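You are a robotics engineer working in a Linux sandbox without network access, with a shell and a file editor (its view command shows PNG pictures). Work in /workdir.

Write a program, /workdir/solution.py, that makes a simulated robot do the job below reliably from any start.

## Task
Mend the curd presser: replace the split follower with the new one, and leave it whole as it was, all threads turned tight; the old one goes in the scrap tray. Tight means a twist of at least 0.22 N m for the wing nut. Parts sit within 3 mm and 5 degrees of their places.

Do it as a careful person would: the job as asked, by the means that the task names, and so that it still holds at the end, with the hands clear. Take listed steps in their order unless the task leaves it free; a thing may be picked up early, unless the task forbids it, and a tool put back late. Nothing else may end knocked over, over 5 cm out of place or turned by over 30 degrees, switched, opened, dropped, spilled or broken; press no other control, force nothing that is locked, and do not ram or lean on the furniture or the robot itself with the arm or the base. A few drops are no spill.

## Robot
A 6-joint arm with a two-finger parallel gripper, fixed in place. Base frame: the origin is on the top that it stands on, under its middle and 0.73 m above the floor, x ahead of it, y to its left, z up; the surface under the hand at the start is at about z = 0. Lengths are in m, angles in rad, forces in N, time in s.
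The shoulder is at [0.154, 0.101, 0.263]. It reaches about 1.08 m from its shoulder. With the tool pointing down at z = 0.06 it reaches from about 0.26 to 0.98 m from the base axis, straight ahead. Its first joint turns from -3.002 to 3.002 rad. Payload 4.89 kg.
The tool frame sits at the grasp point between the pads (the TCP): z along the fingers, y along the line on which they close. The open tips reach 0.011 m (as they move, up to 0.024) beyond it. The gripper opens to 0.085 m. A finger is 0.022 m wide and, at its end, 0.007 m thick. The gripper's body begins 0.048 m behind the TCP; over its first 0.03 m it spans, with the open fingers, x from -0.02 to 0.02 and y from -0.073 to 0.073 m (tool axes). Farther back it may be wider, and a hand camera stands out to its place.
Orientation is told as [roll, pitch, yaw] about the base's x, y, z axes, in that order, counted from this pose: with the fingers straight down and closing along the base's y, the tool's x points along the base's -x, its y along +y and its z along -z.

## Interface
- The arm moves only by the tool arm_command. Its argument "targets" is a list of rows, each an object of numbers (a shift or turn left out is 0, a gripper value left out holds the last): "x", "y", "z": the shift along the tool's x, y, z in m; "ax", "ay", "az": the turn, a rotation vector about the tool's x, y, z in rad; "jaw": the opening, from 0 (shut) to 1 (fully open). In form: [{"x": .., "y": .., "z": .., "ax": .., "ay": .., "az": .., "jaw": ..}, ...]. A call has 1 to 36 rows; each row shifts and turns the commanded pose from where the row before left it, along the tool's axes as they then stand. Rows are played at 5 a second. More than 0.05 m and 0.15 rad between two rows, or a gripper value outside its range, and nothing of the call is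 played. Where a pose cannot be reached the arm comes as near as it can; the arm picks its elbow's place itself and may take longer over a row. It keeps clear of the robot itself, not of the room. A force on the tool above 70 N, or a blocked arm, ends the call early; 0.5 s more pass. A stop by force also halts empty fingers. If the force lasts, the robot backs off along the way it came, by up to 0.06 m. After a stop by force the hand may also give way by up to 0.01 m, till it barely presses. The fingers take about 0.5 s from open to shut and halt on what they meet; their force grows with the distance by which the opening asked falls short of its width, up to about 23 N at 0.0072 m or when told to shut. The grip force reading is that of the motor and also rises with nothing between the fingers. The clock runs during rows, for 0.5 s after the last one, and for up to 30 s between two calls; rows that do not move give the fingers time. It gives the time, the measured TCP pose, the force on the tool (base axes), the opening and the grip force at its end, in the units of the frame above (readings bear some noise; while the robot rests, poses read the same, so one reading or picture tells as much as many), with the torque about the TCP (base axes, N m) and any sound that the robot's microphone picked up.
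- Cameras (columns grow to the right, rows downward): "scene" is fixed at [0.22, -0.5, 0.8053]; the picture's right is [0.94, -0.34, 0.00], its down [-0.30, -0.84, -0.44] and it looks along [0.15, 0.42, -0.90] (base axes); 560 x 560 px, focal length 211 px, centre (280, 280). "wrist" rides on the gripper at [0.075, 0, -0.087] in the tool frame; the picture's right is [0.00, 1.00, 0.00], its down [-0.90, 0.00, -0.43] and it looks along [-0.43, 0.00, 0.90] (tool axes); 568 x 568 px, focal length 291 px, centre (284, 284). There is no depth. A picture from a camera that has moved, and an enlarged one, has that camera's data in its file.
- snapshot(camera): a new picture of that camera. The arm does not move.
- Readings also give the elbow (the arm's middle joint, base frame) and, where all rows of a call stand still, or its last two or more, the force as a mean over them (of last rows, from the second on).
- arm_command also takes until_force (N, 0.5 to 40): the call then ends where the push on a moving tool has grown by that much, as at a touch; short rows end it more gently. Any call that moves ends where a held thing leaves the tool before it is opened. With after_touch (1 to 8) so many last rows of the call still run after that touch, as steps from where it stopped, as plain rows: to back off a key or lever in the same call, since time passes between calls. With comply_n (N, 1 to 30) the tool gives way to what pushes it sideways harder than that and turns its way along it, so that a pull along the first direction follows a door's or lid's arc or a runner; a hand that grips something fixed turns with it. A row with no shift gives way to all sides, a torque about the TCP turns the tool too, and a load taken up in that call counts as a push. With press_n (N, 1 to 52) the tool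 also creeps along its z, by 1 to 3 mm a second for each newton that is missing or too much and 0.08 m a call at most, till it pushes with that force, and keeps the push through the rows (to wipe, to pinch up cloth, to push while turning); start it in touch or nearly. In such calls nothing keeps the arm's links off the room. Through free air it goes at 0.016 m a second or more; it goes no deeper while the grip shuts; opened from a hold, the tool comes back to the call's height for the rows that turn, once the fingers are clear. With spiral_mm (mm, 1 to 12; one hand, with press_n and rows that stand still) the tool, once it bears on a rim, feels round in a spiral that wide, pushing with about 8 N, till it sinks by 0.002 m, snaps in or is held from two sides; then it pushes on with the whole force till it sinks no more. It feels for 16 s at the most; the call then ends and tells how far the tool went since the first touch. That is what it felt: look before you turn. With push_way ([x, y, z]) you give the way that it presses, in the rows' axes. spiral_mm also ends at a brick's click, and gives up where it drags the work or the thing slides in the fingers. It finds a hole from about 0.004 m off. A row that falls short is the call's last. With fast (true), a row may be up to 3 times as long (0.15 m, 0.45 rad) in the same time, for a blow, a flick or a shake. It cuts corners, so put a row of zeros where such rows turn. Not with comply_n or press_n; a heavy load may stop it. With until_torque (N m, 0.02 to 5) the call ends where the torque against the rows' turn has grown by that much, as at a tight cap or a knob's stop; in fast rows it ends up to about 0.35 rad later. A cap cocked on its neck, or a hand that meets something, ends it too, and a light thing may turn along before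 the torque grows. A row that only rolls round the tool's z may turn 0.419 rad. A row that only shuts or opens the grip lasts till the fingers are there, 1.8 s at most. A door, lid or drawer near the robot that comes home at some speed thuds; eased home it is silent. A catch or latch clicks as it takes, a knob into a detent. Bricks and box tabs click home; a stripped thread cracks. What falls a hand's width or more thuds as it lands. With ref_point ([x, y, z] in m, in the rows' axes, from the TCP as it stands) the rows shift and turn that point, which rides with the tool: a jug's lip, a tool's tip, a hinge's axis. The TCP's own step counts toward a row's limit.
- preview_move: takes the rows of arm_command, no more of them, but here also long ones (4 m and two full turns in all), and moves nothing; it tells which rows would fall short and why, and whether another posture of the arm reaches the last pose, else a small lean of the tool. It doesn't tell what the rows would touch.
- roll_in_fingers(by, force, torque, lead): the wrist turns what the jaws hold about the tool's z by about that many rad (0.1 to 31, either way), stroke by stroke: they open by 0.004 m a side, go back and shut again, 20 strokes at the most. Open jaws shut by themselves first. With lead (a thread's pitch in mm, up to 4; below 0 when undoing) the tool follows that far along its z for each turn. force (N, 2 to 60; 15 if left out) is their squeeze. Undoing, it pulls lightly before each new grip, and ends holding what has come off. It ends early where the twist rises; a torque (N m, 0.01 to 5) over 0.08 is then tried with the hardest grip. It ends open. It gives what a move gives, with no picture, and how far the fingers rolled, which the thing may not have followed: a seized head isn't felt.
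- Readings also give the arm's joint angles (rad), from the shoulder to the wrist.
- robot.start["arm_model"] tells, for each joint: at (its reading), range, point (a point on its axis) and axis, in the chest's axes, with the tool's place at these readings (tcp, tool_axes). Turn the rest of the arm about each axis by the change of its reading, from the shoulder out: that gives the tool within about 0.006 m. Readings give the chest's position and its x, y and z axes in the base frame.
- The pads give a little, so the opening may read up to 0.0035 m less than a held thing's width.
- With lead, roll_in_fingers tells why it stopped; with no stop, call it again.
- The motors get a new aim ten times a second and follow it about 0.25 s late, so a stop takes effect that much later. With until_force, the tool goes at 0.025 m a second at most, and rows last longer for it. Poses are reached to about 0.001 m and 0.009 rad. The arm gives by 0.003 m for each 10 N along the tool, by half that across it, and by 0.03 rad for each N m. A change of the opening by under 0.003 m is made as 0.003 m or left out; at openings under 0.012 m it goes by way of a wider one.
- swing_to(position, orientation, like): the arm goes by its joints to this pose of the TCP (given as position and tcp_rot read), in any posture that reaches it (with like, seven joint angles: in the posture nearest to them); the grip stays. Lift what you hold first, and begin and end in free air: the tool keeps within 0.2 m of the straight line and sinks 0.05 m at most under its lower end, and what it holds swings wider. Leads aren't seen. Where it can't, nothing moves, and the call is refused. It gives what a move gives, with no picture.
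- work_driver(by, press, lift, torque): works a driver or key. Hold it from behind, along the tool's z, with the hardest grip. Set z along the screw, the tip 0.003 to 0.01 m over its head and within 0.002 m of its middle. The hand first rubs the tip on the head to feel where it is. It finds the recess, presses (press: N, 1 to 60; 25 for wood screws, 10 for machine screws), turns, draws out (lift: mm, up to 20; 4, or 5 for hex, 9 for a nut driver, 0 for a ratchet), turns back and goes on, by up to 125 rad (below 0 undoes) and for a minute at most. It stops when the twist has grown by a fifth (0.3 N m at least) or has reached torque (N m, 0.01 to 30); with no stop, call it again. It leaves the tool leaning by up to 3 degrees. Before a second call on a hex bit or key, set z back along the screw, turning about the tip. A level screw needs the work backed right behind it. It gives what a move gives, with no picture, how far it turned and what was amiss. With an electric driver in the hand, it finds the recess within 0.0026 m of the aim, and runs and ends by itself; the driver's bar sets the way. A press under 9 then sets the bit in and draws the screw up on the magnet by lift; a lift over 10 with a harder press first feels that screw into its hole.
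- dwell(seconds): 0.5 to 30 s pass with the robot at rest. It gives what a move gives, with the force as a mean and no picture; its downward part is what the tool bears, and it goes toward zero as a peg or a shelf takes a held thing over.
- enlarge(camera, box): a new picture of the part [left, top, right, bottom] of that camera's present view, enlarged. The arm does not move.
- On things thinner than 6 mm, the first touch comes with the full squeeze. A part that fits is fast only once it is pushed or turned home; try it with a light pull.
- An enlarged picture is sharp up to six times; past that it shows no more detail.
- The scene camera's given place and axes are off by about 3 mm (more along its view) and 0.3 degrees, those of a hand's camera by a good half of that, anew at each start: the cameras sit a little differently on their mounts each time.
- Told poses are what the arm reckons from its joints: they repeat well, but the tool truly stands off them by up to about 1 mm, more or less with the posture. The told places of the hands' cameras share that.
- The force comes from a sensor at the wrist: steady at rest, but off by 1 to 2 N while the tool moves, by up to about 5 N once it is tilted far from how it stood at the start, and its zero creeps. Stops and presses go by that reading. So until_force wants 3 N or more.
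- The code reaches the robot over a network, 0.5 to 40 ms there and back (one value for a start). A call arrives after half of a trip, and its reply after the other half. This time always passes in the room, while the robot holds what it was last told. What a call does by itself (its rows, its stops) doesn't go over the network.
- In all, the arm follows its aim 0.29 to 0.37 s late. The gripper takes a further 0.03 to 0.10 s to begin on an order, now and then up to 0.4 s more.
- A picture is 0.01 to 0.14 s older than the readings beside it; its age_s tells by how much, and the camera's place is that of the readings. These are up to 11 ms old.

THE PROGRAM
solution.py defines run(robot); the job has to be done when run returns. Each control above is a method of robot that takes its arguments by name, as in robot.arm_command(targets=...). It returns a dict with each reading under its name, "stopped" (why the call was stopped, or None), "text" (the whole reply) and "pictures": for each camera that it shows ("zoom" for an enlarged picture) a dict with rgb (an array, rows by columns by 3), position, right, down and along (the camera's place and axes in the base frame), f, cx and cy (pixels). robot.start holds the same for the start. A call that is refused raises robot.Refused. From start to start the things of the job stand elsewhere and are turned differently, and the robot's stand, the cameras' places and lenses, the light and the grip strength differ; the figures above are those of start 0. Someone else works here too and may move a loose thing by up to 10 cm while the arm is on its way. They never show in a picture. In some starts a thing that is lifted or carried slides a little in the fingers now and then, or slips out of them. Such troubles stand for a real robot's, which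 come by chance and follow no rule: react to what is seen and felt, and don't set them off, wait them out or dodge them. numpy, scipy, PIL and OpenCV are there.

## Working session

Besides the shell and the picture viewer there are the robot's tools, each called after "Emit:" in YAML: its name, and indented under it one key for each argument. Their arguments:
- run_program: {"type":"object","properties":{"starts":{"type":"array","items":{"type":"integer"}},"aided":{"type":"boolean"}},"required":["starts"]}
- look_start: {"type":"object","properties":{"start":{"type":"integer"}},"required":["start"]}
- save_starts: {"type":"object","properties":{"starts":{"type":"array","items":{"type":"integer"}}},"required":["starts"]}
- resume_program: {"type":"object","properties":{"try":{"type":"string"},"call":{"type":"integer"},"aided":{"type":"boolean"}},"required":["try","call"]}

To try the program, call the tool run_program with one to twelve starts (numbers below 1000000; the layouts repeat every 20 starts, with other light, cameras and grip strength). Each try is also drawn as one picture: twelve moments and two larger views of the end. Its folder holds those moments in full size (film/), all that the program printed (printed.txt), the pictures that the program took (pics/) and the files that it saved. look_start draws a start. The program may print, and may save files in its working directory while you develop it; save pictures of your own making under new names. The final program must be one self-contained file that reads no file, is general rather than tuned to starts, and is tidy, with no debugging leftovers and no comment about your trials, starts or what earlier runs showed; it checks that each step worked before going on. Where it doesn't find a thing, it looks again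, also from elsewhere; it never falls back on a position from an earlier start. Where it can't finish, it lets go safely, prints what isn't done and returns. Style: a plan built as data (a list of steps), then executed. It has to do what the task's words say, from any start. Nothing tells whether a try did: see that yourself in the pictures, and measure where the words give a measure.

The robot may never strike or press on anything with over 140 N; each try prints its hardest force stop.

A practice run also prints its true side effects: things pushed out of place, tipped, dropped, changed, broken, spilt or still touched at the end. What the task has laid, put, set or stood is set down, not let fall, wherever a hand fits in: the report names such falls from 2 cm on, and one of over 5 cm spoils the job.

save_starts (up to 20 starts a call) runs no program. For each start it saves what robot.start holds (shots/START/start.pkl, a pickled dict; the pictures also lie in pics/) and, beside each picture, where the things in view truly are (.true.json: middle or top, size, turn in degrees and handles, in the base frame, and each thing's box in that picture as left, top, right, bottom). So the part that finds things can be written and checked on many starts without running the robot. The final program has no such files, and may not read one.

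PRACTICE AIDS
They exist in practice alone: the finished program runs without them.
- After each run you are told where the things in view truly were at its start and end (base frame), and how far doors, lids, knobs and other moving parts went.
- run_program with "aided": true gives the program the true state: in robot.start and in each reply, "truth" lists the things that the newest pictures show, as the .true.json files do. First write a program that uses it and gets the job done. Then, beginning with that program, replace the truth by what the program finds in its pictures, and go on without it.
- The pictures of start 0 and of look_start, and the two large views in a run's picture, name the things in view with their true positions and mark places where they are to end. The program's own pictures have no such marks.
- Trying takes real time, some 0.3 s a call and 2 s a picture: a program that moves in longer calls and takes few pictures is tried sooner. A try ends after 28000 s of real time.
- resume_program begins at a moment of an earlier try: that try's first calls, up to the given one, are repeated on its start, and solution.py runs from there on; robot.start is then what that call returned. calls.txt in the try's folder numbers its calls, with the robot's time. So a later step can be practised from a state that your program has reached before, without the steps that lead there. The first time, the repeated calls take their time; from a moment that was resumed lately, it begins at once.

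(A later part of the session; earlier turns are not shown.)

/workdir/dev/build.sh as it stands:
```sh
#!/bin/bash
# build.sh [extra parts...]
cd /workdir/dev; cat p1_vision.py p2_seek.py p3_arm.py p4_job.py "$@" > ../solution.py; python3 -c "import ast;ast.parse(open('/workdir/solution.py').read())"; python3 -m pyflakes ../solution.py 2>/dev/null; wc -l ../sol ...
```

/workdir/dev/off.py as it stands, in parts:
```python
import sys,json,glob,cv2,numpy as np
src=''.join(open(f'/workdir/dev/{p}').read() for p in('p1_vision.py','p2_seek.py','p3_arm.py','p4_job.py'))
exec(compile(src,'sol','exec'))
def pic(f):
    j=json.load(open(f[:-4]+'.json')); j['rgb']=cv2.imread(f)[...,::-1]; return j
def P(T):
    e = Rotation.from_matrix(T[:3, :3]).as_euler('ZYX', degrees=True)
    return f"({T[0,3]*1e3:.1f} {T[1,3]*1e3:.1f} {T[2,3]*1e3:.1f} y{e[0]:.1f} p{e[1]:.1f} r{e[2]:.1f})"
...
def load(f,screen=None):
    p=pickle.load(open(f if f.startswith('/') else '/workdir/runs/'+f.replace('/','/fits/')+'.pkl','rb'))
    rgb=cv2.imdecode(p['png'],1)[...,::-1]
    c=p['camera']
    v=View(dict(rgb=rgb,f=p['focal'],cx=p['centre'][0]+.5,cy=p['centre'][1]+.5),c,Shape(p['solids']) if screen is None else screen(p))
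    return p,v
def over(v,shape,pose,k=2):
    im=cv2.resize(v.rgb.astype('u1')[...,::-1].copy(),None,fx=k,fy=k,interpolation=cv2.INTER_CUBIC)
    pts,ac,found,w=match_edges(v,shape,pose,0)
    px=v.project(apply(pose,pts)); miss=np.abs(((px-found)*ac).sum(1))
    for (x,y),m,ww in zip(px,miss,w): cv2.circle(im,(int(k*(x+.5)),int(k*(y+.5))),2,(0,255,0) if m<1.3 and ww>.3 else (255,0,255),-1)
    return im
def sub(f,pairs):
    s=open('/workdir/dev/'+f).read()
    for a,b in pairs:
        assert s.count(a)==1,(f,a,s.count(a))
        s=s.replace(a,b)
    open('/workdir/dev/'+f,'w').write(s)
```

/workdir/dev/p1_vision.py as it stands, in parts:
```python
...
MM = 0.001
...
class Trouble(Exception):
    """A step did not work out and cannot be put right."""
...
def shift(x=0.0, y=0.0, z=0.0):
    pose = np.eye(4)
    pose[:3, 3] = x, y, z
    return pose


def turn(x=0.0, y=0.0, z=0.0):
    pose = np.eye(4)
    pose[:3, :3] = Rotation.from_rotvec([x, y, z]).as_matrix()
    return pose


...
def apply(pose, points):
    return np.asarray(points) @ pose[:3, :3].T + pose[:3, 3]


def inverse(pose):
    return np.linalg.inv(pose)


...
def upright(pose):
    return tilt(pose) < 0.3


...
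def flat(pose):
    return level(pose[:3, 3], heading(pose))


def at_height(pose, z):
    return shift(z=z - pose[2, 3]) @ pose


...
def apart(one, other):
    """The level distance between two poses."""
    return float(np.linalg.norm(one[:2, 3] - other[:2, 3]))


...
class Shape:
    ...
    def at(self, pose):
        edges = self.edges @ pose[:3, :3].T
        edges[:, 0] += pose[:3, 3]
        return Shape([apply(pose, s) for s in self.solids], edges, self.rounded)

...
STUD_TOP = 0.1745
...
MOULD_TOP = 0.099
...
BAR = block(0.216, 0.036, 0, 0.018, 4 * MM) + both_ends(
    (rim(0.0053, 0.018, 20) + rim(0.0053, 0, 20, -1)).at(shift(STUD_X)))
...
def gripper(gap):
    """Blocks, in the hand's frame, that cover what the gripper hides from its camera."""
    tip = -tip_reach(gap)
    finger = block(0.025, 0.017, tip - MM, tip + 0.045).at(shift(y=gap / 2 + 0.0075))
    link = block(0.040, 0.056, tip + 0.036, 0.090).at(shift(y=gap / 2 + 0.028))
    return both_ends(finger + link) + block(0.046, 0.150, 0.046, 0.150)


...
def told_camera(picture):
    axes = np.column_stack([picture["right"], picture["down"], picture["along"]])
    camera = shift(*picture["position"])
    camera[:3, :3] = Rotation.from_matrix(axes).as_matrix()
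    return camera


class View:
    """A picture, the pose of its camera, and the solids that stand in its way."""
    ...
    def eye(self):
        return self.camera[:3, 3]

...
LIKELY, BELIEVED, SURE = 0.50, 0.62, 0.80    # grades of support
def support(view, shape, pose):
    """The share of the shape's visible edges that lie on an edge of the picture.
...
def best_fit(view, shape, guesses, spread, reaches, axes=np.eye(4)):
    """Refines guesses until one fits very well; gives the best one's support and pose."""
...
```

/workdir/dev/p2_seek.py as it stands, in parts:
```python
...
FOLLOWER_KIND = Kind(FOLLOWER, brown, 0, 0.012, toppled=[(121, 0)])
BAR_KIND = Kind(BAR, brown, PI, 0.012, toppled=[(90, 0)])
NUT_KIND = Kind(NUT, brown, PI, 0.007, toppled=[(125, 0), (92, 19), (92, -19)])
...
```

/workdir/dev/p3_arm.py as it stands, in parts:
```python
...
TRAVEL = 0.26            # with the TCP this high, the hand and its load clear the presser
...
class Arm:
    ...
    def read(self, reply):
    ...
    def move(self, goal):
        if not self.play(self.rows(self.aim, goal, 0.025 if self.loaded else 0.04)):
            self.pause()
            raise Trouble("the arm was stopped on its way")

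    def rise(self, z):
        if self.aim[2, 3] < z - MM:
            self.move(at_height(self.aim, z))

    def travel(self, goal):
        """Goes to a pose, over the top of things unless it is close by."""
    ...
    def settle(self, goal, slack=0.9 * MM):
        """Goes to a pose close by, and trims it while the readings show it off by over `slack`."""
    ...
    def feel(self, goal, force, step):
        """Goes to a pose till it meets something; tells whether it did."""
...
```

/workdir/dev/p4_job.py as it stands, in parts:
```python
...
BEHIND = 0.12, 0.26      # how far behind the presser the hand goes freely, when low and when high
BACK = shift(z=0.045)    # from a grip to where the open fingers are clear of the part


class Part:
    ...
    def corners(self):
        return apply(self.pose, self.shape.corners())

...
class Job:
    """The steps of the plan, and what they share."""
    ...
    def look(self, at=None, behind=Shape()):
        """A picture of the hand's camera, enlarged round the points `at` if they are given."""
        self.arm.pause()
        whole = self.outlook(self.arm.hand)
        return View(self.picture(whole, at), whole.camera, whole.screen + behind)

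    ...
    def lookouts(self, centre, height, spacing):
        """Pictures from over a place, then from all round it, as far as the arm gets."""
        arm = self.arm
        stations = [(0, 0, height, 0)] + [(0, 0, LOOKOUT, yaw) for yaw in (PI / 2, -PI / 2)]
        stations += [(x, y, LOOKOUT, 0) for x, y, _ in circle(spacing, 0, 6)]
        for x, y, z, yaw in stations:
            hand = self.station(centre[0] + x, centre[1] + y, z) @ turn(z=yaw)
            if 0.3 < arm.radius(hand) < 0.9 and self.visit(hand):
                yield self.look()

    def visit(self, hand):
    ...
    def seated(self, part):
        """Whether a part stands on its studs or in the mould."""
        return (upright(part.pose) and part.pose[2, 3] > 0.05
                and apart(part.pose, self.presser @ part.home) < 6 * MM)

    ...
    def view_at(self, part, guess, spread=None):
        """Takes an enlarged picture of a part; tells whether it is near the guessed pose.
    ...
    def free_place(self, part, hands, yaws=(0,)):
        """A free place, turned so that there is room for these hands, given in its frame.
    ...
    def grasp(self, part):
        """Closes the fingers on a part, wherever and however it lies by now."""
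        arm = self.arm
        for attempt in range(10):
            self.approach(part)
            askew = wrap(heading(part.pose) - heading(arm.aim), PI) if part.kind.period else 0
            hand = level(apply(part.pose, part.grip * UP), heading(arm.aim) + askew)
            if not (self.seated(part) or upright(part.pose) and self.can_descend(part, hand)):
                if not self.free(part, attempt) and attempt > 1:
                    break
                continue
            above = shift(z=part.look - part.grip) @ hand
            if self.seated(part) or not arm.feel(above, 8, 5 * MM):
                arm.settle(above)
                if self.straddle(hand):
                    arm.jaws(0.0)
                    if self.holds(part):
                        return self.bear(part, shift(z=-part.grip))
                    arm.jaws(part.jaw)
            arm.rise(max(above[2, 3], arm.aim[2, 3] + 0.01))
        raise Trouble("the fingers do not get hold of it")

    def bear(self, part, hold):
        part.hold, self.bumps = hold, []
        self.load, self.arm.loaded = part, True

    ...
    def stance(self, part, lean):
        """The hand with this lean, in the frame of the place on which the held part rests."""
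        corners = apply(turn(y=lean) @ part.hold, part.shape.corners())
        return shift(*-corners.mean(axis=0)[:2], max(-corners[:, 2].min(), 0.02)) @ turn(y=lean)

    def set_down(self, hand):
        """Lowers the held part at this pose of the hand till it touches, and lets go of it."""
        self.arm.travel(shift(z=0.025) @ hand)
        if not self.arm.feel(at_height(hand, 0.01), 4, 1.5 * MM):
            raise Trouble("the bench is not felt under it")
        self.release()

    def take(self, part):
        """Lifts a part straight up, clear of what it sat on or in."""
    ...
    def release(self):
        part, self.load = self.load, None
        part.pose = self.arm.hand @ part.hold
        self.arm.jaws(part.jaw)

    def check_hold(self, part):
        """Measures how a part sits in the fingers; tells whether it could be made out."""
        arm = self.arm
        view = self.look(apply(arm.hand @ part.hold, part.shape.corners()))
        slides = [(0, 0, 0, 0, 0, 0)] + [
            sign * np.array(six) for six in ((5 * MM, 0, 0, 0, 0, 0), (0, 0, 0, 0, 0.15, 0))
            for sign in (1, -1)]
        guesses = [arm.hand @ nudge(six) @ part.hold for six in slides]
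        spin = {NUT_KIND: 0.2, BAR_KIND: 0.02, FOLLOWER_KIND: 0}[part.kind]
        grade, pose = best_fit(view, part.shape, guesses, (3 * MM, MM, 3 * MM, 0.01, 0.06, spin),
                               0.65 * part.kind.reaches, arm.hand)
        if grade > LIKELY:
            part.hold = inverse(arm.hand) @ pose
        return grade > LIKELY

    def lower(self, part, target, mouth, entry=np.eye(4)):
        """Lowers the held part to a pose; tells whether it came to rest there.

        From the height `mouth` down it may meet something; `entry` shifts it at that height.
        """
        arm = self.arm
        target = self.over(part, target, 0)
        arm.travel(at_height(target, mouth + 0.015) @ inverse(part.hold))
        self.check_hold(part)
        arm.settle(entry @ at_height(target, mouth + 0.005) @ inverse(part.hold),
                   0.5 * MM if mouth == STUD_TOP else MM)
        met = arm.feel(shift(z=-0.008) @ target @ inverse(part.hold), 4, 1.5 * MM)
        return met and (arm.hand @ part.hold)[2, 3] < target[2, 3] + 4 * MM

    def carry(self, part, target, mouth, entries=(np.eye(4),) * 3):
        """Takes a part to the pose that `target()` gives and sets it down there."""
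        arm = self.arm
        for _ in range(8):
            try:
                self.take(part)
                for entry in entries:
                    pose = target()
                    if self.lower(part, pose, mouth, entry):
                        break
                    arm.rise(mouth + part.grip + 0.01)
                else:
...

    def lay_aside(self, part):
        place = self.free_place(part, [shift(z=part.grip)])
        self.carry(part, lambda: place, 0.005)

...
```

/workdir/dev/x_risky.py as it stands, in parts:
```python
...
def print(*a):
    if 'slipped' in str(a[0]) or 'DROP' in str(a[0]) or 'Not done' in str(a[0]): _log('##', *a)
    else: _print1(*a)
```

View /workdir/dev/a.png

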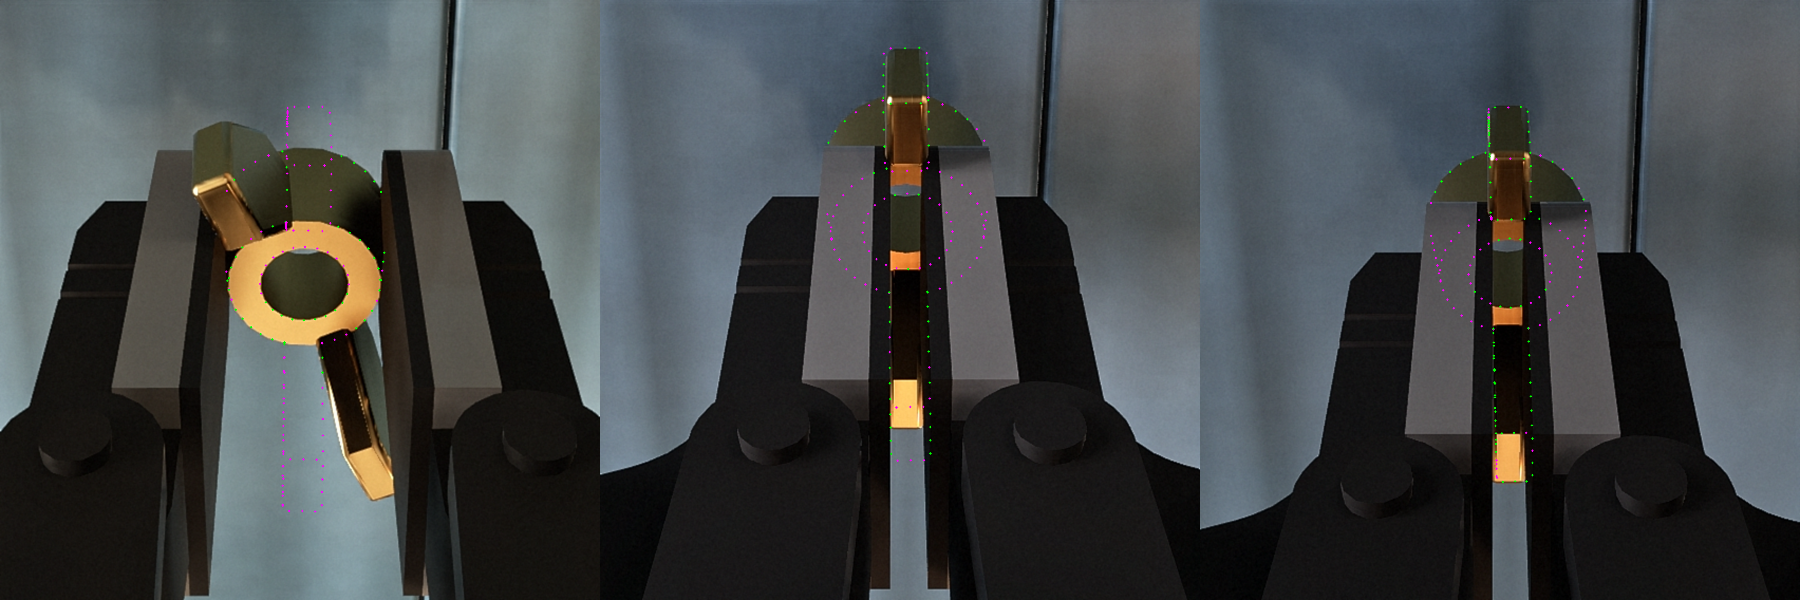

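```bash
cd /workdir/dev && python3 - <<'E'
from off import *
s=open('p4_job.py').read()
a=s.index('    def check_hold(self, part):'); b=s.index('    def lay_aside(self, part):')
new='''    def check_hold(self, part):
        """Measures how a part sits in the fingers: as they gripped it, or as it has slid since."""
        view = self.look(apply(self.arm.hand @ part.hold, part.shape.corners()))
        hand, reaches = self.arm.hand, 0.65 * part.kind.reaches
        spin = {NUT_KIND: 0.2, BAR_KIND: 0.02, FOLLOWER_KIND: 0}[part.kind]
        spread = np.array([3 * MM, MM, 3 * MM, 0.01, 0.06, spin])
        found = best_fit(view, part.shape, [hand @ shift(z=-part.grip)], spread / 6, reaches[2:],
                         hand)
        if found[0] < SURE:
            guesses = [hand @ slide @ part.hold for slide in SLIDES]
            found = max(found, best_fit(view, part.shape, guesses, spread, reaches, hand),
                        key=first)
        if found[0] > LIKELY:
            part.hold = inverse(hand) @ found[1]

    def lower(self, part, target, mouth, entry):
        """Lowers the held part to a pose; tells whether it came to rest there.

        From the height `mouth` down it may meet something; `entry` shifts it at that height.
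        Once it is well past the mouth, it is pushed on more firmly if it sticks.
        """
        arm = self.arm
        target = self.over(part, target, 0)
        arm.travel(at_height(target, mouth + 0.015) @ inverse(part.hold))
        self.check_hold(part)
        arm.settle(entry @ at_height(target, mouth + 0.005) @ inverse(part.hold),
                   0.5 * MM if mouth == STUD_TOP else MM)
        for force in (4, 10):
            met = arm.feel(shift(z=-0.008) @ target @ inverse(part.hold), force, 1.5 * MM)
            foot = (arm.hand @ part.hold)[2, 3]
            down = foot < target[2, 3] + (0.010 if mouth < MOULD_TOP else 4 * MM)
            if down or foot > mouth - 0.012:
                break
        return met and down

    def deliver(self, part, target, mouth, entries):
        """Tries the entries in turn; gives the pose at which the held part came to rest, if any."""
        for entry in entries:
            pose = target()
            if self.lower(part, pose, mouth, entry):
                return pose
            self.arm.rise(mouth + part.grip + 0.01)
        return None

    def put_aside(self):
        hand = self.stance(self.load, 0.0)
        self.set_down(self.free_place(self.load, [hand]) @ hand)

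    def carry(self, part, target, mouth, entries=(np.eye(4),) * 3):
        """Takes a part to the pose that `target()` gives, with a new grip as often as need be."""
        arm = self.arm
        for _ in range(8):
            try:
                self.take(part)
                pose = self.deliver(part, target, mouth, entries)
                if pose is None:
                    print("  it does not go into its place, so it is gripped anew")
                    self.put_aside()
                    continue
                self.release()
            except Slipped:
                print("  it slipped from the fingers")
                part.pose = at_height(flat(arm.hand), 0.0)
                self.load = None
                arm.rise(TRAVEL)
                continue
            arm.move(at_height(arm.aim, pose[2, 3] + part.look))
            if self.view_at(part, pose) and upright(part.pose) and apart(part.pose, pose) < 6 * MM:
                return
        raise Trouble("it does not come to rest in its place")

'''
s=s[:a]+new+s[b:]
open('p4_job.py','w').write(s)
sub('p4_job.py',[('''BACK = shift(z=0.045)    # from a grip to where the open fingers are clear of the part
''','''BACK = shift(z=0.045)    # from a grip to where the open fingers are clear of the part
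SLIDES = (np.eye(4), shift(z=-6 * MM), shift(5 * MM), shift(-5 * MM), turn(y=0.15), turn(y=-0.15))
'''),
('''        arm = self.arm

        def put_aside():
            hand = self.stance(self.load, 0.0)
            self.set_down(self.free_place(self.load, [hand]) @ hand)

        steps = [lambda: arm.loaded and put_aside(),
''','''        arm = self.arm
        steps = [lambda: arm.loaded and self.put_aside(),
''')])
E
cat > t_s.py <<'E'
from off import *
R=[r for r in pickle.load(open('dir.pkl','rb')) if len(r)==7 and r[1]=='bar']
D={}
for r in R:
    if r[3]<0.005 and 'SHIFT' not in r[2] and r[4]>0.62:
        p,v=load(r[0]); D.setdefault((r[2],p['pose'][2,3]>0.1),[]).append((r[4],support(v,BAR,p['pose'])))
for k,a in D.items():
    a=np.array(a); print(k,len(a),np.percentile(a[:,1],[0,5,25,50]).round(2),(a[:,1]<0.62).sum())
d='/workdir/runs/038_start105/pics/'
M=np.eye(4); M[:3,:3]=np.array([[0,0.9022,0.4312],[1,0,0],[0,0.4312,-0.9022]]); M[:3,3]=(-0.075,0,0.087)
p=pic(d+'497_wrist.png'); hand=told_camera(p)@inverse(M); v=View(p,None,gripper(0.064).at(hand))
print(P(hand))
for dy in np.arange(-0.02,0.021,0.005):
    g,q=best_fit(v,BAR,[at_height(flat(hand),0)@shift(0,dy)],BAR_KIND.spread(3*MM,0.2),0.65*BAR_KIND.reaches); print(round(g,2),P(q))
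E
python3 t_s.py
```

```text
('approach.view_at.best_fit', np.True_) 52 [0.64 0.79 0.84 0.87] 0
('lower.check_hold.best_fit', np.False_) 46 [0.49 0.58 0.73 0.77] 5
('carry.view_at.best_fit', np.False_) 45 [0.84 0.86 0.91 0.91] 0
('search.sight.best_fit', np.False_) 160 [0.57 0.67 0.74 0.79] 1
('find.view_at.best_fit', np.False_) 67 [0.64 0.67 0.75 0.82] 0
('approach.view_at.best_fit', np.False_) 79 [0.54 0.68 0.81 0.9 ] 3
('lower.check_hold.best_fit', np.True_) 40 [0.71 0.74 0.8  0.86] 0
('carry.view_at.best_fit', np.True_) 35 [0.73 0.76 0.83 0.87] 0
('inspect.view_at.best_fit', np.True_) 18 [0.76 0.76 0.81 0.82] 0
('confirm.view_at.best_fit', np.False_) 11 [0.65 0.66 0.7  0.75] 0
('find.view_at.best_fit', np.True_) 1 [0.85 0.85 0.85 0.85] 0
('confirm.view_at.best_fit', np.True_) 1 [0.87 0.87 0.87 0.87] 0
(59.2 -781.1 49.6 y-89.7 p0.0 r-0.1)
0.16 (41.4 -781.7 0.0 y-89.1 p0.0 r0.0)
0.2 (44.7 -780.8 0.0 y-89.7 p0.0 r0.0)
0.33 (50.1 -780.4 0.0 y-86.1 p0.0 r0.0)
0.24 (52.4 -781.0 0.0 y-88.8 p0.0 r0.0)
0.1 (63.0 -782.2 0.0 y-86.3 p0.0 r0.0)
0.12 (65.3 -781.7 0.0 y-88.5 p0.0 r0.0)
0.14 (70.1 -783.4 0.0 y-87.6 p0.0 r0.0)
0.15 (73.9 -780.4 0.0 y-90.9 p0.0 r0.0)
0.31 (87.0 -782.9 0.0 y-85.1 p0.0 r0.0)
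```

```bash
cd /workdir/dev && cat > x_fail.py <<'E'
_deliver = Job.deliver; _seen = set()
def _d(self, part, target, mouth, entries):
    key = (id(part), mouth)
    if key not in _seen and not (part.kind is BAR_KIND and mouth > 0.1):
        _seen.add(key); return None
    return _deliver(self, part, target, mouth, entries)
Job.deliver = _d
_approach = Job.approach; _nb = []
def _a(self, part):
    _approach(self, part)
    if part.kind is BAR_KIND and self.seated(self.parts['new follower']) and not _nb:
        _nb.append(1); part.pose = part.pose @ shift(0.04); print('FALSIFIED')
Job.approach = _a
E
./build.sh p9_dev.py x_fail.py
```

```text
1836 ../solution.py
```

Emit:
run_program:
  starts: [107,105,2]
  aided: true

```text
start 107: the program ran to its end; ended at 1395 s after 2205 calls; force stops 0; side effects: none; picture: runs/040_start107/film.png
truly, at the start (base frame, m): curd mould middle [0.25, -0.52, 0.062], turned -90.0 degrees; new follower middle [0.225, -0.781, 0.033], turned 170.0 degrees; cross bar middle [0.25, -0.52, 0.147], turned -90.0 degrees; wing nut middle [0.25, -0.435, 0.166], turned -90.0 degrees; wing nut middle [0.25, -0.605, 0.166], turned -90.0 degrees; split follower middle [0.25, -0.52, 0.105], turned -90.0 degrees; scrap top [0.355, -0.25, 0.004], turned -90.0 degrees
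truly, at the end (base frame, m): curd mould middle [0.25, -0.52, 0.061], turned -90.0 degrees; new follower middle [0.25, -0.52, 0.105], turned -157.0 degrees; cross bar middle [0.25, -0.52, 0.147], turned -91.0 degrees; wing nut middle [0.25, -0.435, 0.166], turned 71.0 degrees; wing nut middle [0.25, -0.605, 0.166], turned 54.0 degrees; leaflet middle [0.521, -0.736, 0.133], turned -97.0 degrees
[165s]   it does not go into its place, so it is gripped anew
[370s]   it does not go into its place, so it is gripped anew
[461s]   it does not go into its place, so it is gripped anew
[518s]   it slipped from the fingers
[583s]   it does not go into its place, so it is gripped anew
[687s]   it does not go into its place, so it is gripped anew
[777s] FALSIFIED
[855s]   it does not go into its place, so it is gripped anew
[875s]   it slipped from the fingers
[964s]   it does not go into its place, so it is gripped anew
[984s]   it slipped from the fingers
[1158s]   it does not go into its place, so it is gripped anew
[1159s]   it slipped from the fingers
[1347s]   it holds 0.51 N m
[1377s]   it holds 0.57 N m
end at 1394.9 calls 2205

start 105: the program ran to its end; ended at 734 s after 1073 calls; force stops 0; side effects: none; picture: runs/040_start105/film.png
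truly, at the start (base frame, m): curd mould middle [0.3, -0.52, 0.062], turned -90.0 degrees; new follower middle [0.218, -0.821, 0.033], turned -50.0 degrees; cross bar middle [0.3, -0.52, 0.147], turned -90.0 degrees; wing nut middle [0.3, -0.435, 0.166], turned -90.0 degrees; wing nut middle [0.3, -0.605, 0.166], turned -90.0 degrees; split follower middle [0.3, -0.52, 0.105], turned -90.0 degrees; scrap top [0.405, -0.25, 0.004], turned -90.0 degrees; scrap tray middle [0.405, -0.25, 0.015], turned -90.0 degrees
truly, at the end (base frame, m): curd mould middle [0.3, -0.52, 0.062], turned -90.0 degrees; new follower middle [-0.011, -0.782, 0.033], turned -51.0 degrees; cross bar middle [0.06, -0.781, 0.009], turned -90.0 degrees; wing nut middle [0.129, -0.52, 0.011], turned -90.0 degrees; wing nut middle [0.131, -0.62, 0.011], turned -90.0 degrees; split follower middle [0.406, -0.25, 0.037], turned 173.0 degrees; scrap top [0.405, -0.25, 0.004], turned -90.0 degrees
[188s]   it does not go into its place, so it is gripped anew
[401s]   it does not go into its place, so it is gripped anew
[491s]   it does not go into its place, so it is gripped anew
[581s]   it does not go into its place, so it is gripped anew
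[695s]   it does not go into its place, so it is gripped anew
[734s] Could not put the new follower in the mould: there is no free place on the bench.
[734s] Not done: put the new follower in the mould; put the cross bar on the studs; put the far nut on its stud; screw the far nut down; put the near nut on its stud; screw the near nut down; tighten the near nut; tighten the far nut; check the presser; lift the hand clear.
end at 733.8 calls 1073

start 2: the program ran to its end; ended at 796 s after 2624 calls; force stops 0; side effects: none; picture: runs/040_start2/film.png
truly, at the start (base frame, m): curd mould middle [0.2, -0.57, 0.062], turned -90.0 degrees; new follower middle [0.178, -0.83, 0.033], turned 125.0 degrees; cross bar middle [0.2, -0.57, 0.147], turned -90.0 degrees; wing nut middle [0.2, -0.485, 0.166], turned -90.0 degrees; wing nut middle [0.2, -0.655, 0.166], turned -90.0 degrees; split follower middle [0.2, -0.57, 0.105], turned -90.0 degrees; scrap top [0.305, -0.3, 0.004], turned -90.0 degrees; scrap tray middle [0.305, -0.3, 0.015], turned -90.0 degrees
truly, at the end (base frame, m): curd mould middle [0.2, -0.57, 0.062], turned -90.0 degrees; new follower middle [0.03, -0.571, 0.033], turned 127.0 degrees; cross bar middle [-0.09, -0.791, 0.009], turned -91.0 degrees; wing nut middle [0.03, -0.73, 0.011], turned -90.0 degrees; wing nut middle [0.01, -0.79, 0.011], turned -90.0 degrees; split follower middle [0.308, -0.301, 0.037], turned -60.0 degrees; scrap top [0.305, -0.3, 0.004], turned -90.0 degrees
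[175s]   it does not go into its place, so it is gripped anew
[389s]   it does not go into its place, so it is gripped anew
[481s]   it does not go into its place, so it is gripped anew
[573s]   it does not go into its place, so it is gripped anew
[760s]   it does not go into its place, so it is gripped anew
[796s] Could not put the new follower in the mould: there is no free place on the bench.
[796s] Not done: put the new follower in the mould; put the cross bar on the studs; put the far nut on its stud; screw the far nut down; put the near nut on its stud; screw the near nut down; tighten the near nut; tighten the far nut; check the presser; lift the hand clear.
end at 796.2 calls 2624
```

```bash
cd /workdir/dev && python3 - <<'E'
from off import *
sub('p4_job.py',[('''    def put_aside(self):
        hand = self.stance(self.load, 0.0)
        self.set_down(self.free_place(self.load, [hand]) @ hand)
''','''    def put_back(self):
        """Sets the held part down where it stood on the bench, or else at a free place."""
        hand = self.origin
        if hand is None:
            stance = self.stance(self.load, 0.0)
            hand = self.free_place(self.load, [stance]) @ stance
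        self.set_down(hand)
'''),
('''                    self.put_aside()
''','''                    self.put_back()
'''),
('arm.loaded and self.put_aside()','arm.loaded and self.put_back()'),
('''        self.load = None
        self.bumps = [] ''','''        self.load = None
        self.origin = None       # the hand as it took its load, if that stood free on the bench
        self.bumps = [] '''),
('''                        return self.bear(part, shift(z=-part.grip))
''','''                        origin = None if self.seated(part) else hand
                        return self.bear(part, shift(z=-part.grip), origin)
'''),
('''    def bear(self, part, hold):
        part.hold, self.bumps = hold, []
''','''    def bear(self, part, hold, origin=None):
        part.hold, self.origin, self.bumps = hold, origin, []
''')])
E
./build.sh p9_dev.py x_fail.py
```

```text
1842 ../solution.py
```

Emit:
run_program:
  starts: [105,2]
  aided: true

```text
start 105: the program ran to its end; ended at 1364 s after 1399 calls; force stops 0; side effects: none; picture: runs/041_start105/film.png
truly, at the start (base frame, m): curd mould middle [0.3, -0.52, 0.062], turned -90.0 degrees; new follower middle [0.218, -0.821, 0.033], turned -50.0 degrees; cross bar middle [0.3, -0.52, 0.147], turned -90.0 degrees; wing nut middle [0.3, -0.435, 0.166], turned -90.0 degrees; wing nut middle [0.3, -0.605, 0.166], turned -90.0 degrees; split follower middle [0.3, -0.52, 0.105], turned -90.0 degrees; scrap top [0.405, -0.25, 0.004], turned -90.0 degrees; scrap tray middle [0.405, -0.25, 0.015], turned -90.0 degrees
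truly, at the end (base frame, m): curd mould middle [0.3, -0.52, 0.061], turned -90.0 degrees; new follower middle [0.3, -0.521, 0.105], turned -51.0 degrees; cross bar middle [0.3, -0.521, 0.147], turned -90.0 degrees; wing nut middle [0.3, -0.435, 0.166], turned 58.0 degrees; wing nut middle [0.3, -0.605, 0.166], turned -128.0 degrees; split follower middle [0.407, -0.25, 0.037], turned 172.0 degrees; scrap top [0.405, -0.25, 0.004], turned -90.0 degrees; leaflet middle [0.547, -0.809, 0.133], turned -73.0 degrees
[182s]   it does not go into its place, so it is gripped anew
[394s]   it does not go into its place, so it is gripped anew
[486s]   it does not go into its place, so it is gripped anew
[580s]   it does not go into its place, so it is gripped anew
[693s]   it does not go into its place, so it is gripped anew
[762s] FALSIFIED
[844s]   it does not go into its place, so it is gripped anew
[950s]   it does not go into its place, so it is gripped anew
[1128s]   it does not go into its place, so it is gripped anew
[1317s]   it holds 0.50 N m
[1346s]   it holds 0.55 N m
end at 1364.4 calls 1399

start 2: the program ran to its end; ended at 1333 s after 2420 calls; force stops 0; side effects: none; picture: runs/041_start2/film.png
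truly, at the start (base frame, m): curd mould middle [0.2, -0.57, 0.062], turned -90.0 degrees; new follower middle [0.178, -0.83, 0.033], turned 125.0 degrees; cross bar middle [0.2, -0.57, 0.147], turned -90.0 degrees; wing nut middle [0.2, -0.485, 0.166], turned -90.0 degrees; wing nut middle [0.2, -0.655, 0.166], turned -90.0 degrees; split follower middle [0.2, -0.57, 0.105], turned -90.0 degrees; scrap top [0.305, -0.3, 0.004], turned -90.0 degrees; scrap tray middle [0.305, -0.3, 0.015], turned -90.0 degrees
truly, at the end (base frame, m): curd mould middle [0.2, -0.57, 0.061], turned -90.0 degrees; new follower middle [0.2, -0.57, 0.105], turned 126.0 degrees; cross bar middle [0.201, -0.569, 0.147], turned -90.0 degrees; wing nut middle [0.2, -0.485, 0.166], turned -122.0 degrees; wing nut middle [0.2, -0.655, 0.166], turned -123.0 degrees; split follower middle [0.307, -0.3, 0.037], turned -118.0 degrees; scrap top [0.305, -0.3, 0.004], turned -90.0 degrees; leaflet middle [0.432, -0.891, 0.133], turned -99.0 degrees
[180s]   it does not go into its place, so it is gripped anew
[388s]   it does not go into its place, so it is gripped anew
[478s]   it does not go into its place, so it is gripped anew
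[562s]   it does not go into its place, so it is gripped anew
[664s]   it does not go into its place, so it is gripped anew
[734s] FALSIFIED
[819s]   it does not go into its place, so it is gripped anew
[918s]   it does not go into its place, so it is gripped anew
[1099s]   it does not go into its place, so it is gripped anew
[1290s]   it holds 0.50 N m
[1315s]   it holds 0.54 N m
end at 1332.8 calls 2420
```

```bash
cd /workdir/dev && ./build.sh p9_dev.py && cat > rep.py <<'E'
import sys,glob,re,pickle,numpy as np
for d in sorted(sum((glob.glob(f'/workdir/runs/{a}') for a in sys.argv[1:]),[])):
    L=open(d+'/log.txt').read().split('\n')
    n=lambda s:sum(s in l for l in L)
    lows=[l for l in L if 'lower.feel n' in l]
    leaf=set()
    for f in glob.glob(d+'/fits/*.pkl'):
        for t in pickle.load(open(f,'rb'))['truth'] or []:
            if 'leaflet' in t['name']: leaf.add((tuple(t['centre']),t['yaw']))
    print(d.split('/')[-1],'done',n('## Done'),'slips',n('it slipped'),'anew',n('gripped anew'),'lower4',sum("': 4}" in l for l in lows),'lower10',sum("': 10}" in l for l in lows),'rescue',n('rescue.jaws'),'drag',n('drag.'),'force',n('passed its limit'),'refused',n('REFUSED'),'swing',n('.swing'),'leaf',len(leaf),[l for l in L if 'Could not' in l])
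E
```

```text
1829 ../solution.py
```

Emit:
run_program:
  starts: [210,211,212,213,214,215,216,217,218,219,205,207]
  aided: true

```text
start 210: the program ran to its end; ended at 1015 s after 872 calls; force stops 0; side effects: none; picture: runs/042_start210/film.png
truly, at the start (base frame, m): curd mould middle [0.25, -0.52, 0.062], turned -90.0 degrees; new follower middle [0.254, -0.801, 0.033], turned 163.0 degrees; cross bar middle [0.25, -0.52, 0.147], turned -90.0 degrees; wing nut middle [0.25, -0.435, 0.166], turned -90.0 degrees; wing nut middle [0.25, -0.605, 0.166], turned -90.0 degrees; split follower middle [0.25, -0.52, 0.105], turned -90.0 degrees; scrap top [0.355, -0.25, 0.004], turned -90.0 degrees
truly, at the end (base frame, m): curd mould middle [0.25, -0.52, 0.061], turned -90.0 degrees; new follower middle [0.25, -0.521, 0.105], turned 158.0 degrees; cross bar middle [0.25, -0.52, 0.147], turned -91.0 degrees; wing nut middle [0.25, -0.435, 0.166], turned -128.0 degrees; wing nut middle [0.25, -0.605, 0.166], turned -125.0 degrees; split follower middle [0.357, -0.25, 0.037], turned -90.0 degrees; scrap top [0.355, -0.25, 0.004], turned -90.0 degrees; leaflet middle [0.52, -0.753, 0.133], turned -90.0 degrees
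[967s]   it holds 0.57 N m
[997s]   it holds 0.53 N m
end at 1015.4 calls 872

start 211: the program ran to its end; ended at 945 s after 957 calls; force stops 0; side effects: none; picture: runs/042_start211/film.png
truly, at the start (base frame, m): curd mould middle [0.25, -0.42, 0.062], turned -90.0 degrees; new follower middle [0.248, -0.658, 0.033], turned -62.0 degrees; cross bar middle [0.25, -0.42, 0.147], turned -90.0 degrees; wing nut middle [0.25, -0.335, 0.166], turned -90.0 degrees; wing nut middle [0.25, -0.505, 0.166], turned -90.0 degrees; split follower middle [0.25, -0.42, 0.105], turned -90.0 degrees; scrap top [0.355, -0.15, 0.004], turned -90.0 degrees
truly, at the end (base frame, m): curd mould middle [0.25, -0.42, 0.061], turned -90.0 degrees; new follower middle [0.25, -0.42, 0.105], turned -112.0 degrees; cross bar middle [0.25, -0.42, 0.147], turned -90.0 degrees; wing nut middle [0.25, -0.335, 0.166], turned -125.0 degrees; wing nut middle [0.25, -0.505, 0.166], turned -122.0 degrees; leaflet middle [0.54, -0.684, 0.133], turned -85.0 degrees
[901s]   it holds 0.53 N m
[928s]   it holds 0.54 N m
end at 945.3 calls 957

start 212: the program ran to its end; ended at 975 s after 779 calls; force stops 0; side effects: none; picture: runs/042_start212/film.png
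truly, at the start (base frame, m): curd mould middle [0.3, -0.52, 0.062], turned -90.0 degrees; new follower middle [0.326, -0.786, 0.033], turned -83.0 degrees; cross bar middle [0.3, -0.52, 0.147], turned -90.0 degrees; wing nut middle [0.3, -0.435, 0.166], turned -90.0 degrees; wing nut middle [0.3, -0.605, 0.166], turned -90.0 degrees; split follower middle [0.3, -0.52, 0.105], turned -90.0 degrees; scrap top [0.405, -0.25, 0.004], turned -90.0 degrees
truly, at the end (base frame, m): curd mould middle [0.3, -0.52, 0.061], turned -90.0 degrees; new follower middle [0.3, -0.52, 0.105], turned -92.0 degrees; cross bar middle [0.301, -0.52, 0.147], turned -90.0 degrees; wing nut middle [0.3, -0.435, 0.166], turned 57.0 degrees; wing nut middle [0.3, -0.605, 0.166], turned 55.0 degrees; split follower middle [0.406, -0.249, 0.037], turned -90.0 degrees; scrap top [0.405, -0.25, 0.004], turned -90.0 degrees; leaflet middle [0.548, -0.726, 0.133], turned -85.0 degrees
[356s]   it slipped from the fingers
[926s]   it holds 0.56 N m
[956s]   it holds 0.55 N m
end at 974.7 calls 779

start 213: the program ran to its end; ended at 933 s after 903 calls; force stops 0; side effects: none; picture: runs/042_start213/film.png
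truly, at the start (base frame, m): curd mould middle [0.25, -0.57, 0.062], turned -90.0 degrees; new follower middle [0.195, -0.875, 0.033], turned -162.0 degrees; cross bar middle [0.25, -0.57, 0.147], turned -90.0 degrees; split follower middle [0.25, -0.57, 0.105], turned -90.0 degrees; scrap top [0.355, -0.3, 0.004], turned -90.0 degrees
truly, at the end (base frame, m): curd mould middle [0.25, -0.57, 0.061], turned -90.0 degrees; new follower middle [0.25, -0.571, 0.105], turned -162.0 degrees; cross bar middle [0.251, -0.57, 0.147], turned -90.0 degrees; wing nut middle [0.25, -0.485, 0.166], turned -123.0 degrees; wing nut middle [0.25, -0.655, 0.166], turned 55.0 degrees; split follower middle [0.357, -0.299, 0.037], turned -90.0 degrees; scrap top [0.355, -0.3, 0.004], turned -90.0 degrees; leaflet middle [0.48, -0.761, 0.133], turned -79.0 degrees
[887s]   it holds 0.60 N m
[915s]   it holds 0.52 N m
end at 933.1 calls 903

start 214: the program ran to its end; ended at 975 s after 819 calls; force stops 0; side effects: none; picture: runs/042_start214/film.png
truly, at the start (base frame, m): curd mould middle [0.3, -0.52, 0.062], turned -90.0 degrees; new follower middle [0.259, -0.803, 0.033], turned 82.0 degrees; cross bar middle [0.3, -0.52, 0.147], turned -90.0 degrees; wing nut middle [0.3, -0.435, 0.166], turned -90.0 degrees; wing nut middle [0.3, -0.605, 0.166], turned -90.0 degrees; split follower middle [0.3, -0.52, 0.105], turned -90.0 degrees; scrap top [0.405, -0.25, 0.004], turned -90.0 degrees; leaflet middle [0.53, -0.763, 0.133], turned -103.0 degrees
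truly, at the end (base frame, m): curd mould middle [0.3, -0.52, 0.061], turned -90.0 degrees; new follower middle [0.301, -0.52, 0.105], turned 78.0 degrees; cross bar middle [0.301, -0.52, 0.147], turned -90.0 degrees; wing nut middle [0.3, -0.435, 0.166], turned -125.0 degrees; wing nut middle [0.3, -0.605, 0.166], turned 57.0 degrees; split follower middle [0.406, -0.25, 0.037], turned -90.0 degrees; scrap top [0.405, -0.25, 0.004], turned -90.0 degrees; leaflet middle [0.53, -0.763, 0.133], turned -103.0 degrees
[353s]   it slipped from the fingers
[382s]   it slipped from the fingers
[932s]   it holds 0.56 N m
[957s]   it holds 0.51 N m
end at 974.5 calls 819

start 215: the program ran to its end; ended at 924 s after 1207 calls; force stops 0; side effects: none; picture: runs/042_start215/film.png
truly, at the start (base frame, m): curd mould middle [0.2, -0.57, 0.062], turned -90.0 degrees; new follower middle [0.117, -0.785, 0.033], turned 59.0 degrees; cross bar middle [0.2, -0.57, 0.147], turned -90.0 degrees; wing nut middle [0.2, -0.485, 0.166], turned -90.0 degrees; wing nut middle [0.2, -0.655, 0.166], turned -90.0 degrees; split follower middle [0.2, -0.57, 0.105], turned -90.0 degrees; scrap top [0.305, -0.3, 0.004], turned -90.0 degrees
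truly, at the end (base frame, m): curd mould middle [0.2, -0.57, 0.061], turned -90.0 degrees; new follower middle [0.2, -0.571, 0.105], turned 42.0 degrees; cross bar middle [0.199, -0.571, 0.147], turned -90.0 degrees; wing nut middle [0.2, -0.485, 0.166], turned 57.0 degrees; wing nut middle [0.2, -0.655, 0.166], turned 50.0 degrees; split follower middle [0.307, -0.3, 0.037], turned -90.0 degrees; scrap top [0.305, -0.3, 0.004], turned -90.0 degrees; leaflet middle [0.486, -0.807, 0.133], turned -94.0 degrees
[878s]   it holds 0.57 N m
[906s]   it holds 0.55 N m
end at 924.2 calls 1207

start 216: the program ran to its end; ended at 924 s after 820 calls; force stops 0; side effects: none; picture: runs/042_start216/film.png
truly, at the start (base frame, m): curd mould middle [0.3, -0.47, 0.062], turned -90.0 degrees; new follower middle [0.22, -0.672, 0.033], turned 91.0 degrees; cross bar middle [0.3, -0.47, 0.147], turned -90.0 degrees; wing nut middle [0.3, -0.385, 0.166], turned -90.0 degrees; wing nut middle [0.3, -0.555, 0.166], turned -90.0 degrees; split follower middle [0.3, -0.47, 0.105], turned -90.0 degrees; scrap top [0.405, -0.2, 0.004], turned -90.0 degrees; scrap tray middle [0.405, -0.2, 0.015], turned -90.0 degrees
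truly, at the end (base frame, m): curd mould middle [0.3, -0.47, 0.061], turned -90.0 degrees; new follower middle [0.301, -0.47, 0.105], turned 44.0 degrees; cross bar middle [0.3, -0.47, 0.147], turned -90.0 degrees; wing nut middle [0.3, -0.385, 0.166], turned 57.0 degrees; wing nut middle [0.3, -0.555, 0.166], turned -123.0 degrees; split follower middle [0.406, -0.2, 0.037], turned -90.0 degrees; scrap top [0.405, -0.2, 0.004], turned -90.0 degrees; leaflet middle [0.577, -0.731, 0.133], turned -87.0 degrees
[882s]   it holds 0.61 N m
[906s]   it holds 0.58 N m
end at 923.8 calls 820

start 217: the program ran to its end; ended at 964 s after 1323 calls; force stops 0; side effects: none; picture: runs/042_start217/film.png
truly, at the start (base frame, m): curd mould middle [0.2, -0.57, 0.062], turned -90.0 degrees; new follower middle [0.153, -0.817, 0.033], turned -51.0 degrees; cross bar middle [0.2, -0.57, 0.147], turned -90.0 degrees; wing nut middle [0.2, -0.485, 0.166], turned -90.0 degrees; wing nut middle [0.2, -0.655, 0.166], turned -90.0 degrees; split follower middle [0.2, -0.57, 0.105], turned -90.0 degrees; scrap top [0.305, -0.3, 0.004], turned -90.0 degrees
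truly, at the end (base frame, m): curd mould middle [0.2, -0.57, 0.061], turned -90.0 degrees; new follower middle [0.199, -0.571, 0.105], turned -48.0 degrees; cross bar middle [0.2, -0.571, 0.147], turned -90.0 degrees; wing nut middle [0.2, -0.485, 0.166], turned 57.0 degrees; wing nut middle [0.2, -0.655, 0.166], turned 55.0 degrees; split follower middle [0.307, -0.3, 0.037], turned -90.0 degrees; scrap top [0.305, -0.3, 0.004], turned -90.0 degrees; leaflet middle [0.393, -0.893, 0.133], turned -81.0 degrees
[918s]   it holds 0.50 N m
[946s]   it holds 0.58 N m
end at 964.2 calls 1323

start 218: the program ran to its end; ended at 1031 s after 826 calls; force stops 0; side effects: none; picture: runs/042_start218/film.png
truly, at the start (base frame, m): curd mould middle [0.3, -0.52, 0.062], turned -90.0 degrees; new follower middle [0.161, -0.732, 0.033], turned 147.0 degrees; cross bar middle [0.3, -0.52, 0.147], turned -90.0 degrees; wing nut middle [0.3, -0.435, 0.166], turned -90.0 degrees; wing nut middle [0.3, -0.605, 0.166], turned -90.0 degrees; split follower middle [0.3, -0.52, 0.105], turned -90.0 degrees; scrap top [0.405, -0.25, 0.004], turned -90.0 degrees
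truly, at the end (base frame, m): curd mould middle [0.3, -0.52, 0.061], turned -90.0 degrees; new follower middle [0.3, -0.52, 0.105], turned 139.0 degrees; cross bar middle [0.3, -0.519, 0.147], turned -90.0 degrees; wing nut middle [0.3, -0.435, 0.166], turned 53.0 degrees; wing nut middle [0.3, -0.605, 0.166], turned 47.0 degrees; leaflet middle [0.501, -0.89, 0.133], turned -91.0 degrees
[195s]   it slipped from the fingers
[524s]   it slipped from the fingers
[596s]   it slipped from the fingers
[984s]   it holds 0.50 N m
[1012s]   it holds 0.52 N m
end at 1030.9 calls 826

start 219: the program ran to its end; ended at 950 s after 788 calls; force stops 0; side effects: none; picture: runs/042_start219/film.png
truly, at the start (base frame, m): curd mould middle [0.3, -0.52, 0.062], turned -90.0 degrees; new follower middle [0.186, -0.71, 0.033], turned -114.0 degrees; cross bar middle [0.3, -0.52, 0.147], turned -90.0 degrees; wing nut middle [0.3, -0.435, 0.166], turned -90.0 degrees; wing nut middle [0.3, -0.605, 0.166], turned -90.0 degrees; split follower middle [0.3, -0.52, 0.105], turned -90.0 degrees; scrap top [0.405, -0.25, 0.004], turned -90.0 degrees
truly, at the end (base frame, m): curd mould middle [0.3, -0.52, 0.061], turned -90.0 degrees; new follower middle [0.3, -0.521, 0.105], turned -113.0 degrees; cross bar middle [0.3, -0.52, 0.147], turned -90.0 degrees; wing nut middle [0.3, -0.435, 0.166], turned 56.0 degrees; wing nut middle [0.3, -0.605, 0.166], turned -127.0 degrees; split follower middle [0.406, -0.25, 0.037], turned -90.0 degrees; leaflet middle [0.51, -0.821, 0.133], turned -88.0 degrees
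[904s]   it holds 0.55 N m
[932s]   it holds 0.54 N m
end at 950.2 calls 788

start 205: the program ran to its end; ended at 1105 s after 1013 calls; force stops 0; side effects: none; picture: runs/042_start205/film.png
truly, at the start (base frame, m): curd mould middle [0.3, -0.52, 0.062], turned -90.0 degrees; new follower middle [0.218, -0.821, 0.033], turned -50.0 degrees; cross bar middle [0.3, -0.52, 0.147], turned -90.0 degrees; wing nut middle [0.3, -0.435, 0.166], turned -90.0 degrees; wing nut middle [0.3, -0.605, 0.166], turned -90.0 degrees; split follower middle [0.3, -0.52, 0.105], turned -90.0 degrees; scrap top [0.405, -0.25, 0.004], turned -90.0 degrees; scrap tray middle [0.405, -0.25, 0.015], turned -90.0 degrees
truly, at the end (base frame, m): curd mould middle [0.3, -0.52, 0.061], turned -90.0 degrees; new follower middle [0.3, -0.521, 0.105], turned -50.0 degrees; cross bar middle [0.3, -0.52, 0.147], turned -90.0 degrees; wing nut middle [0.3, -0.435, 0.166], turned -123.0 degrees; wing nut middle [0.3, -0.605, 0.166], turned -124.0 degrees; split follower middle [0.405, -0.249, 0.037], turned -90.0 degrees; scrap top [0.405, -0.25, 0.004], turned -90.0 degrees; leaflet middle [0.547, -0.809, 0.133], turned -73.0 degrees
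[469s]   it slipped from the fingers
[728s]   it slipped from the fingers
[1064s]   it holds 0.55 N m
[1088s]   it holds 0.51 N m
end at 1105.4 calls 1013

start 207: the program ran to its end; ended at 939 s after 849 calls; force stops 0; side effects: none; picture: runs/042_start207/film.png
truly, at the start (base frame, m): curd mould middle [0.25, -0.52, 0.062], turned -90.0 degrees; new follower middle [0.225, -0.781, 0.033], turned 170.0 degrees; cross bar middle [0.25, -0.52, 0.147], turned -90.0 degrees; wing nut middle [0.25, -0.435, 0.166], turned -90.0 degrees; wing nut middle [0.25, -0.605, 0.166], turned -90.0 degrees; split follower middle [0.25, -0.52, 0.105], turned -90.0 degrees; scrap top [0.355, -0.25, 0.004], turned -90.0 degrees; scrap tray middle [0.355, -0.25, 0.015], turned -90.0 degrees
truly, at the end (base frame, m): curd mould middle [0.25, -0.52, 0.061], turned -90.0 degrees; new follower middle [0.25, -0.521, 0.105], turned 168.0 degrees; cross bar middle [0.25, -0.521, 0.147], turned -91.0 degrees; wing nut middle [0.25, -0.435, 0.166], turned -123.0 degrees; wing nut middle [0.25, -0.605, 0.166], turned -121.0 degrees; split follower middle [0.356, -0.25, 0.037], turned -90.0 degrees; scrap top [0.355, -0.25, 0.004], turned -90.0 degrees; leaflet middle [0.521, -0.736, 0.133], turned -97.0 degrees
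[896s]   it holds 0.53 N m
[922s]   it holds 0.55 N m
end at 939.4 calls 849
```

```bash
cd /workdir/dev && python3 rep.py '042_*'
```

```text
042_start205 done 17 slips 2 anew 0 lower4 8 lower10 0 rescue 3 drag 0 force 0 refused 0 swing 0 leaf 1 []
042_start207 done 17 slips 0 anew 0 lower4 8 lower10 0 rescue 0 drag 0 force 0 refused 0 swing 0 leaf 1 []
042_start210 done 17 slips 0 anew 0 lower4 8 lower10 0 rescue 0 drag 0 force 0 refused 0 swing 1 leaf 1 []
042_start211 done 17 slips 0 anew 0 lower4 8 lower10 0 rescue 0 drag 0 force 0 refused 0 swing 0 leaf 1 []
042_start212 done 17 slips 1 anew 0 lower4 8 lower10 0 rescue 0 drag 0 force 0 refused 0 swing 0 leaf 1 []
042_start213 done 17 slips 0 anew 0 lower4 8 lower10 0 rescue 0 drag 0 force 0 refused 0 swing 0 leaf 1 []
042_start214 done 17 slips 2 anew 0 lower4 8 lower10 0 rescue 0 drag 0 force 0 refused 0 swing 0 leaf 1 []
042_start215 done 17 slips 0 anew 0 lower4 8 lower10 0 rescue 0 drag 0 force 0 refused 0 swing 1 leaf 1 []
042_start216 done 17 slips 0 anew 0 lower4 8 lower10 0 rescue 0 drag 0 force 0 refused 0 swing 0 leaf 1 []
042_start217 done 17 slips 0 anew 0 lower4 8 lower10 0 rescue 0 drag 0 force 0 refused 0 swing 0 leaf 1 []
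042_start218 done 17 slips 3 anew 0 lower4 8 lower10 0 rescue 0 drag 0 force 0 refused 0 swing 0 leaf 1 []
042_start219 done 17 slips 0 anew 0 lower4 8 lower10 0 rescue 0 drag 0 force 0 refused 0 swing 0 leaf 1 []
```

```bash
cd /workdir/runs && for s in 210 215; do grep -n -B8 -A3 "\.swing" 042_start$s/log.txt | cut -c1-230; echo; done
```

```text
1-1 t0.9 survey.jaws n1 p -208.6 -747.3 451.2 r -2 0 0 j7 -2.08 F[-0.4, 0.0, -0.1] Tz0.0 g85.2  
2-2 preview_move travel.route.reaches would fall short: row 1, 2 (row 1: the arm would meet the robot's body; short by 0.237 m and 0.733 rad; another posture of the arm reaches the last po
3-3 preview_move travel.route.reaches would fall short: row 2, 3 (row 2: the arm would meet the robot's body; short by 0.237 m and 0.733 rad; another posture of the arm reaches the last po
4:4 t6.1 measure_presser.travel.swing n0 p 251.7 -524.4 360.4 r 0 -2 -1571 j7 0.11 F[0.1, -0.3, -0.2] Tz0.0 g85.2  
5-5 t7.2 measure_presser.look.pause n0 p 251.5 -524.6 360.3 r 0 0 -1569 j7 0.11 F[0.2, -0.4, 0.0] Tz0.0 g85.2  
6-6 snapshot measure_presser.look.picture 
7-   FIT1 presser measure_presser.sight.best_fit s0.83 of1 (249.8 -518.6 0.0 y90.0 p0.0 r0.0)  

1-1 t0.9 survey.jaws n1 p -261.4 -730.4 464.3 r -2 0 0 j7 -2.15 F[-0.2, 0.0, 0.1] Tz0.0 g85.1  
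2-2 preview_move travel.route.reaches would fall short: row 1, 2 (row 1: the arm would meet the robot's body; short by 0.228 m and 0.733 rad; another posture of the arm reaches the last po
3-3 preview_move travel.route.reaches would fall short: row 2, 3 (row 2: the arm would meet the robot's body; short by 0.228 m and 0.733 rad; another posture of the arm reaches the last po
4:4 t5.5 measure_presser.travel.swing n0 p 201.9 -582.8 360.3 r 2 -5 -1567 j7 0.01 F[-0.3, 0.4, 0.4] Tz0.01 g85.1  
5-5 t6.5 measure_presser.look.pause n0 p 201.6 -583.1 360.2 r 2 -5 -1567 j7 0.01 F[-0.4, 0.3, 0.5] Tz0.01 g85.1  
6-6 snapshot measure_presser.look.picture 
7-   FIT1 presser measure_presser.sight.best_fit s0.90 of1 (201.9 -565.5 0.0 y90.1 p0.0 r0.0)  
```

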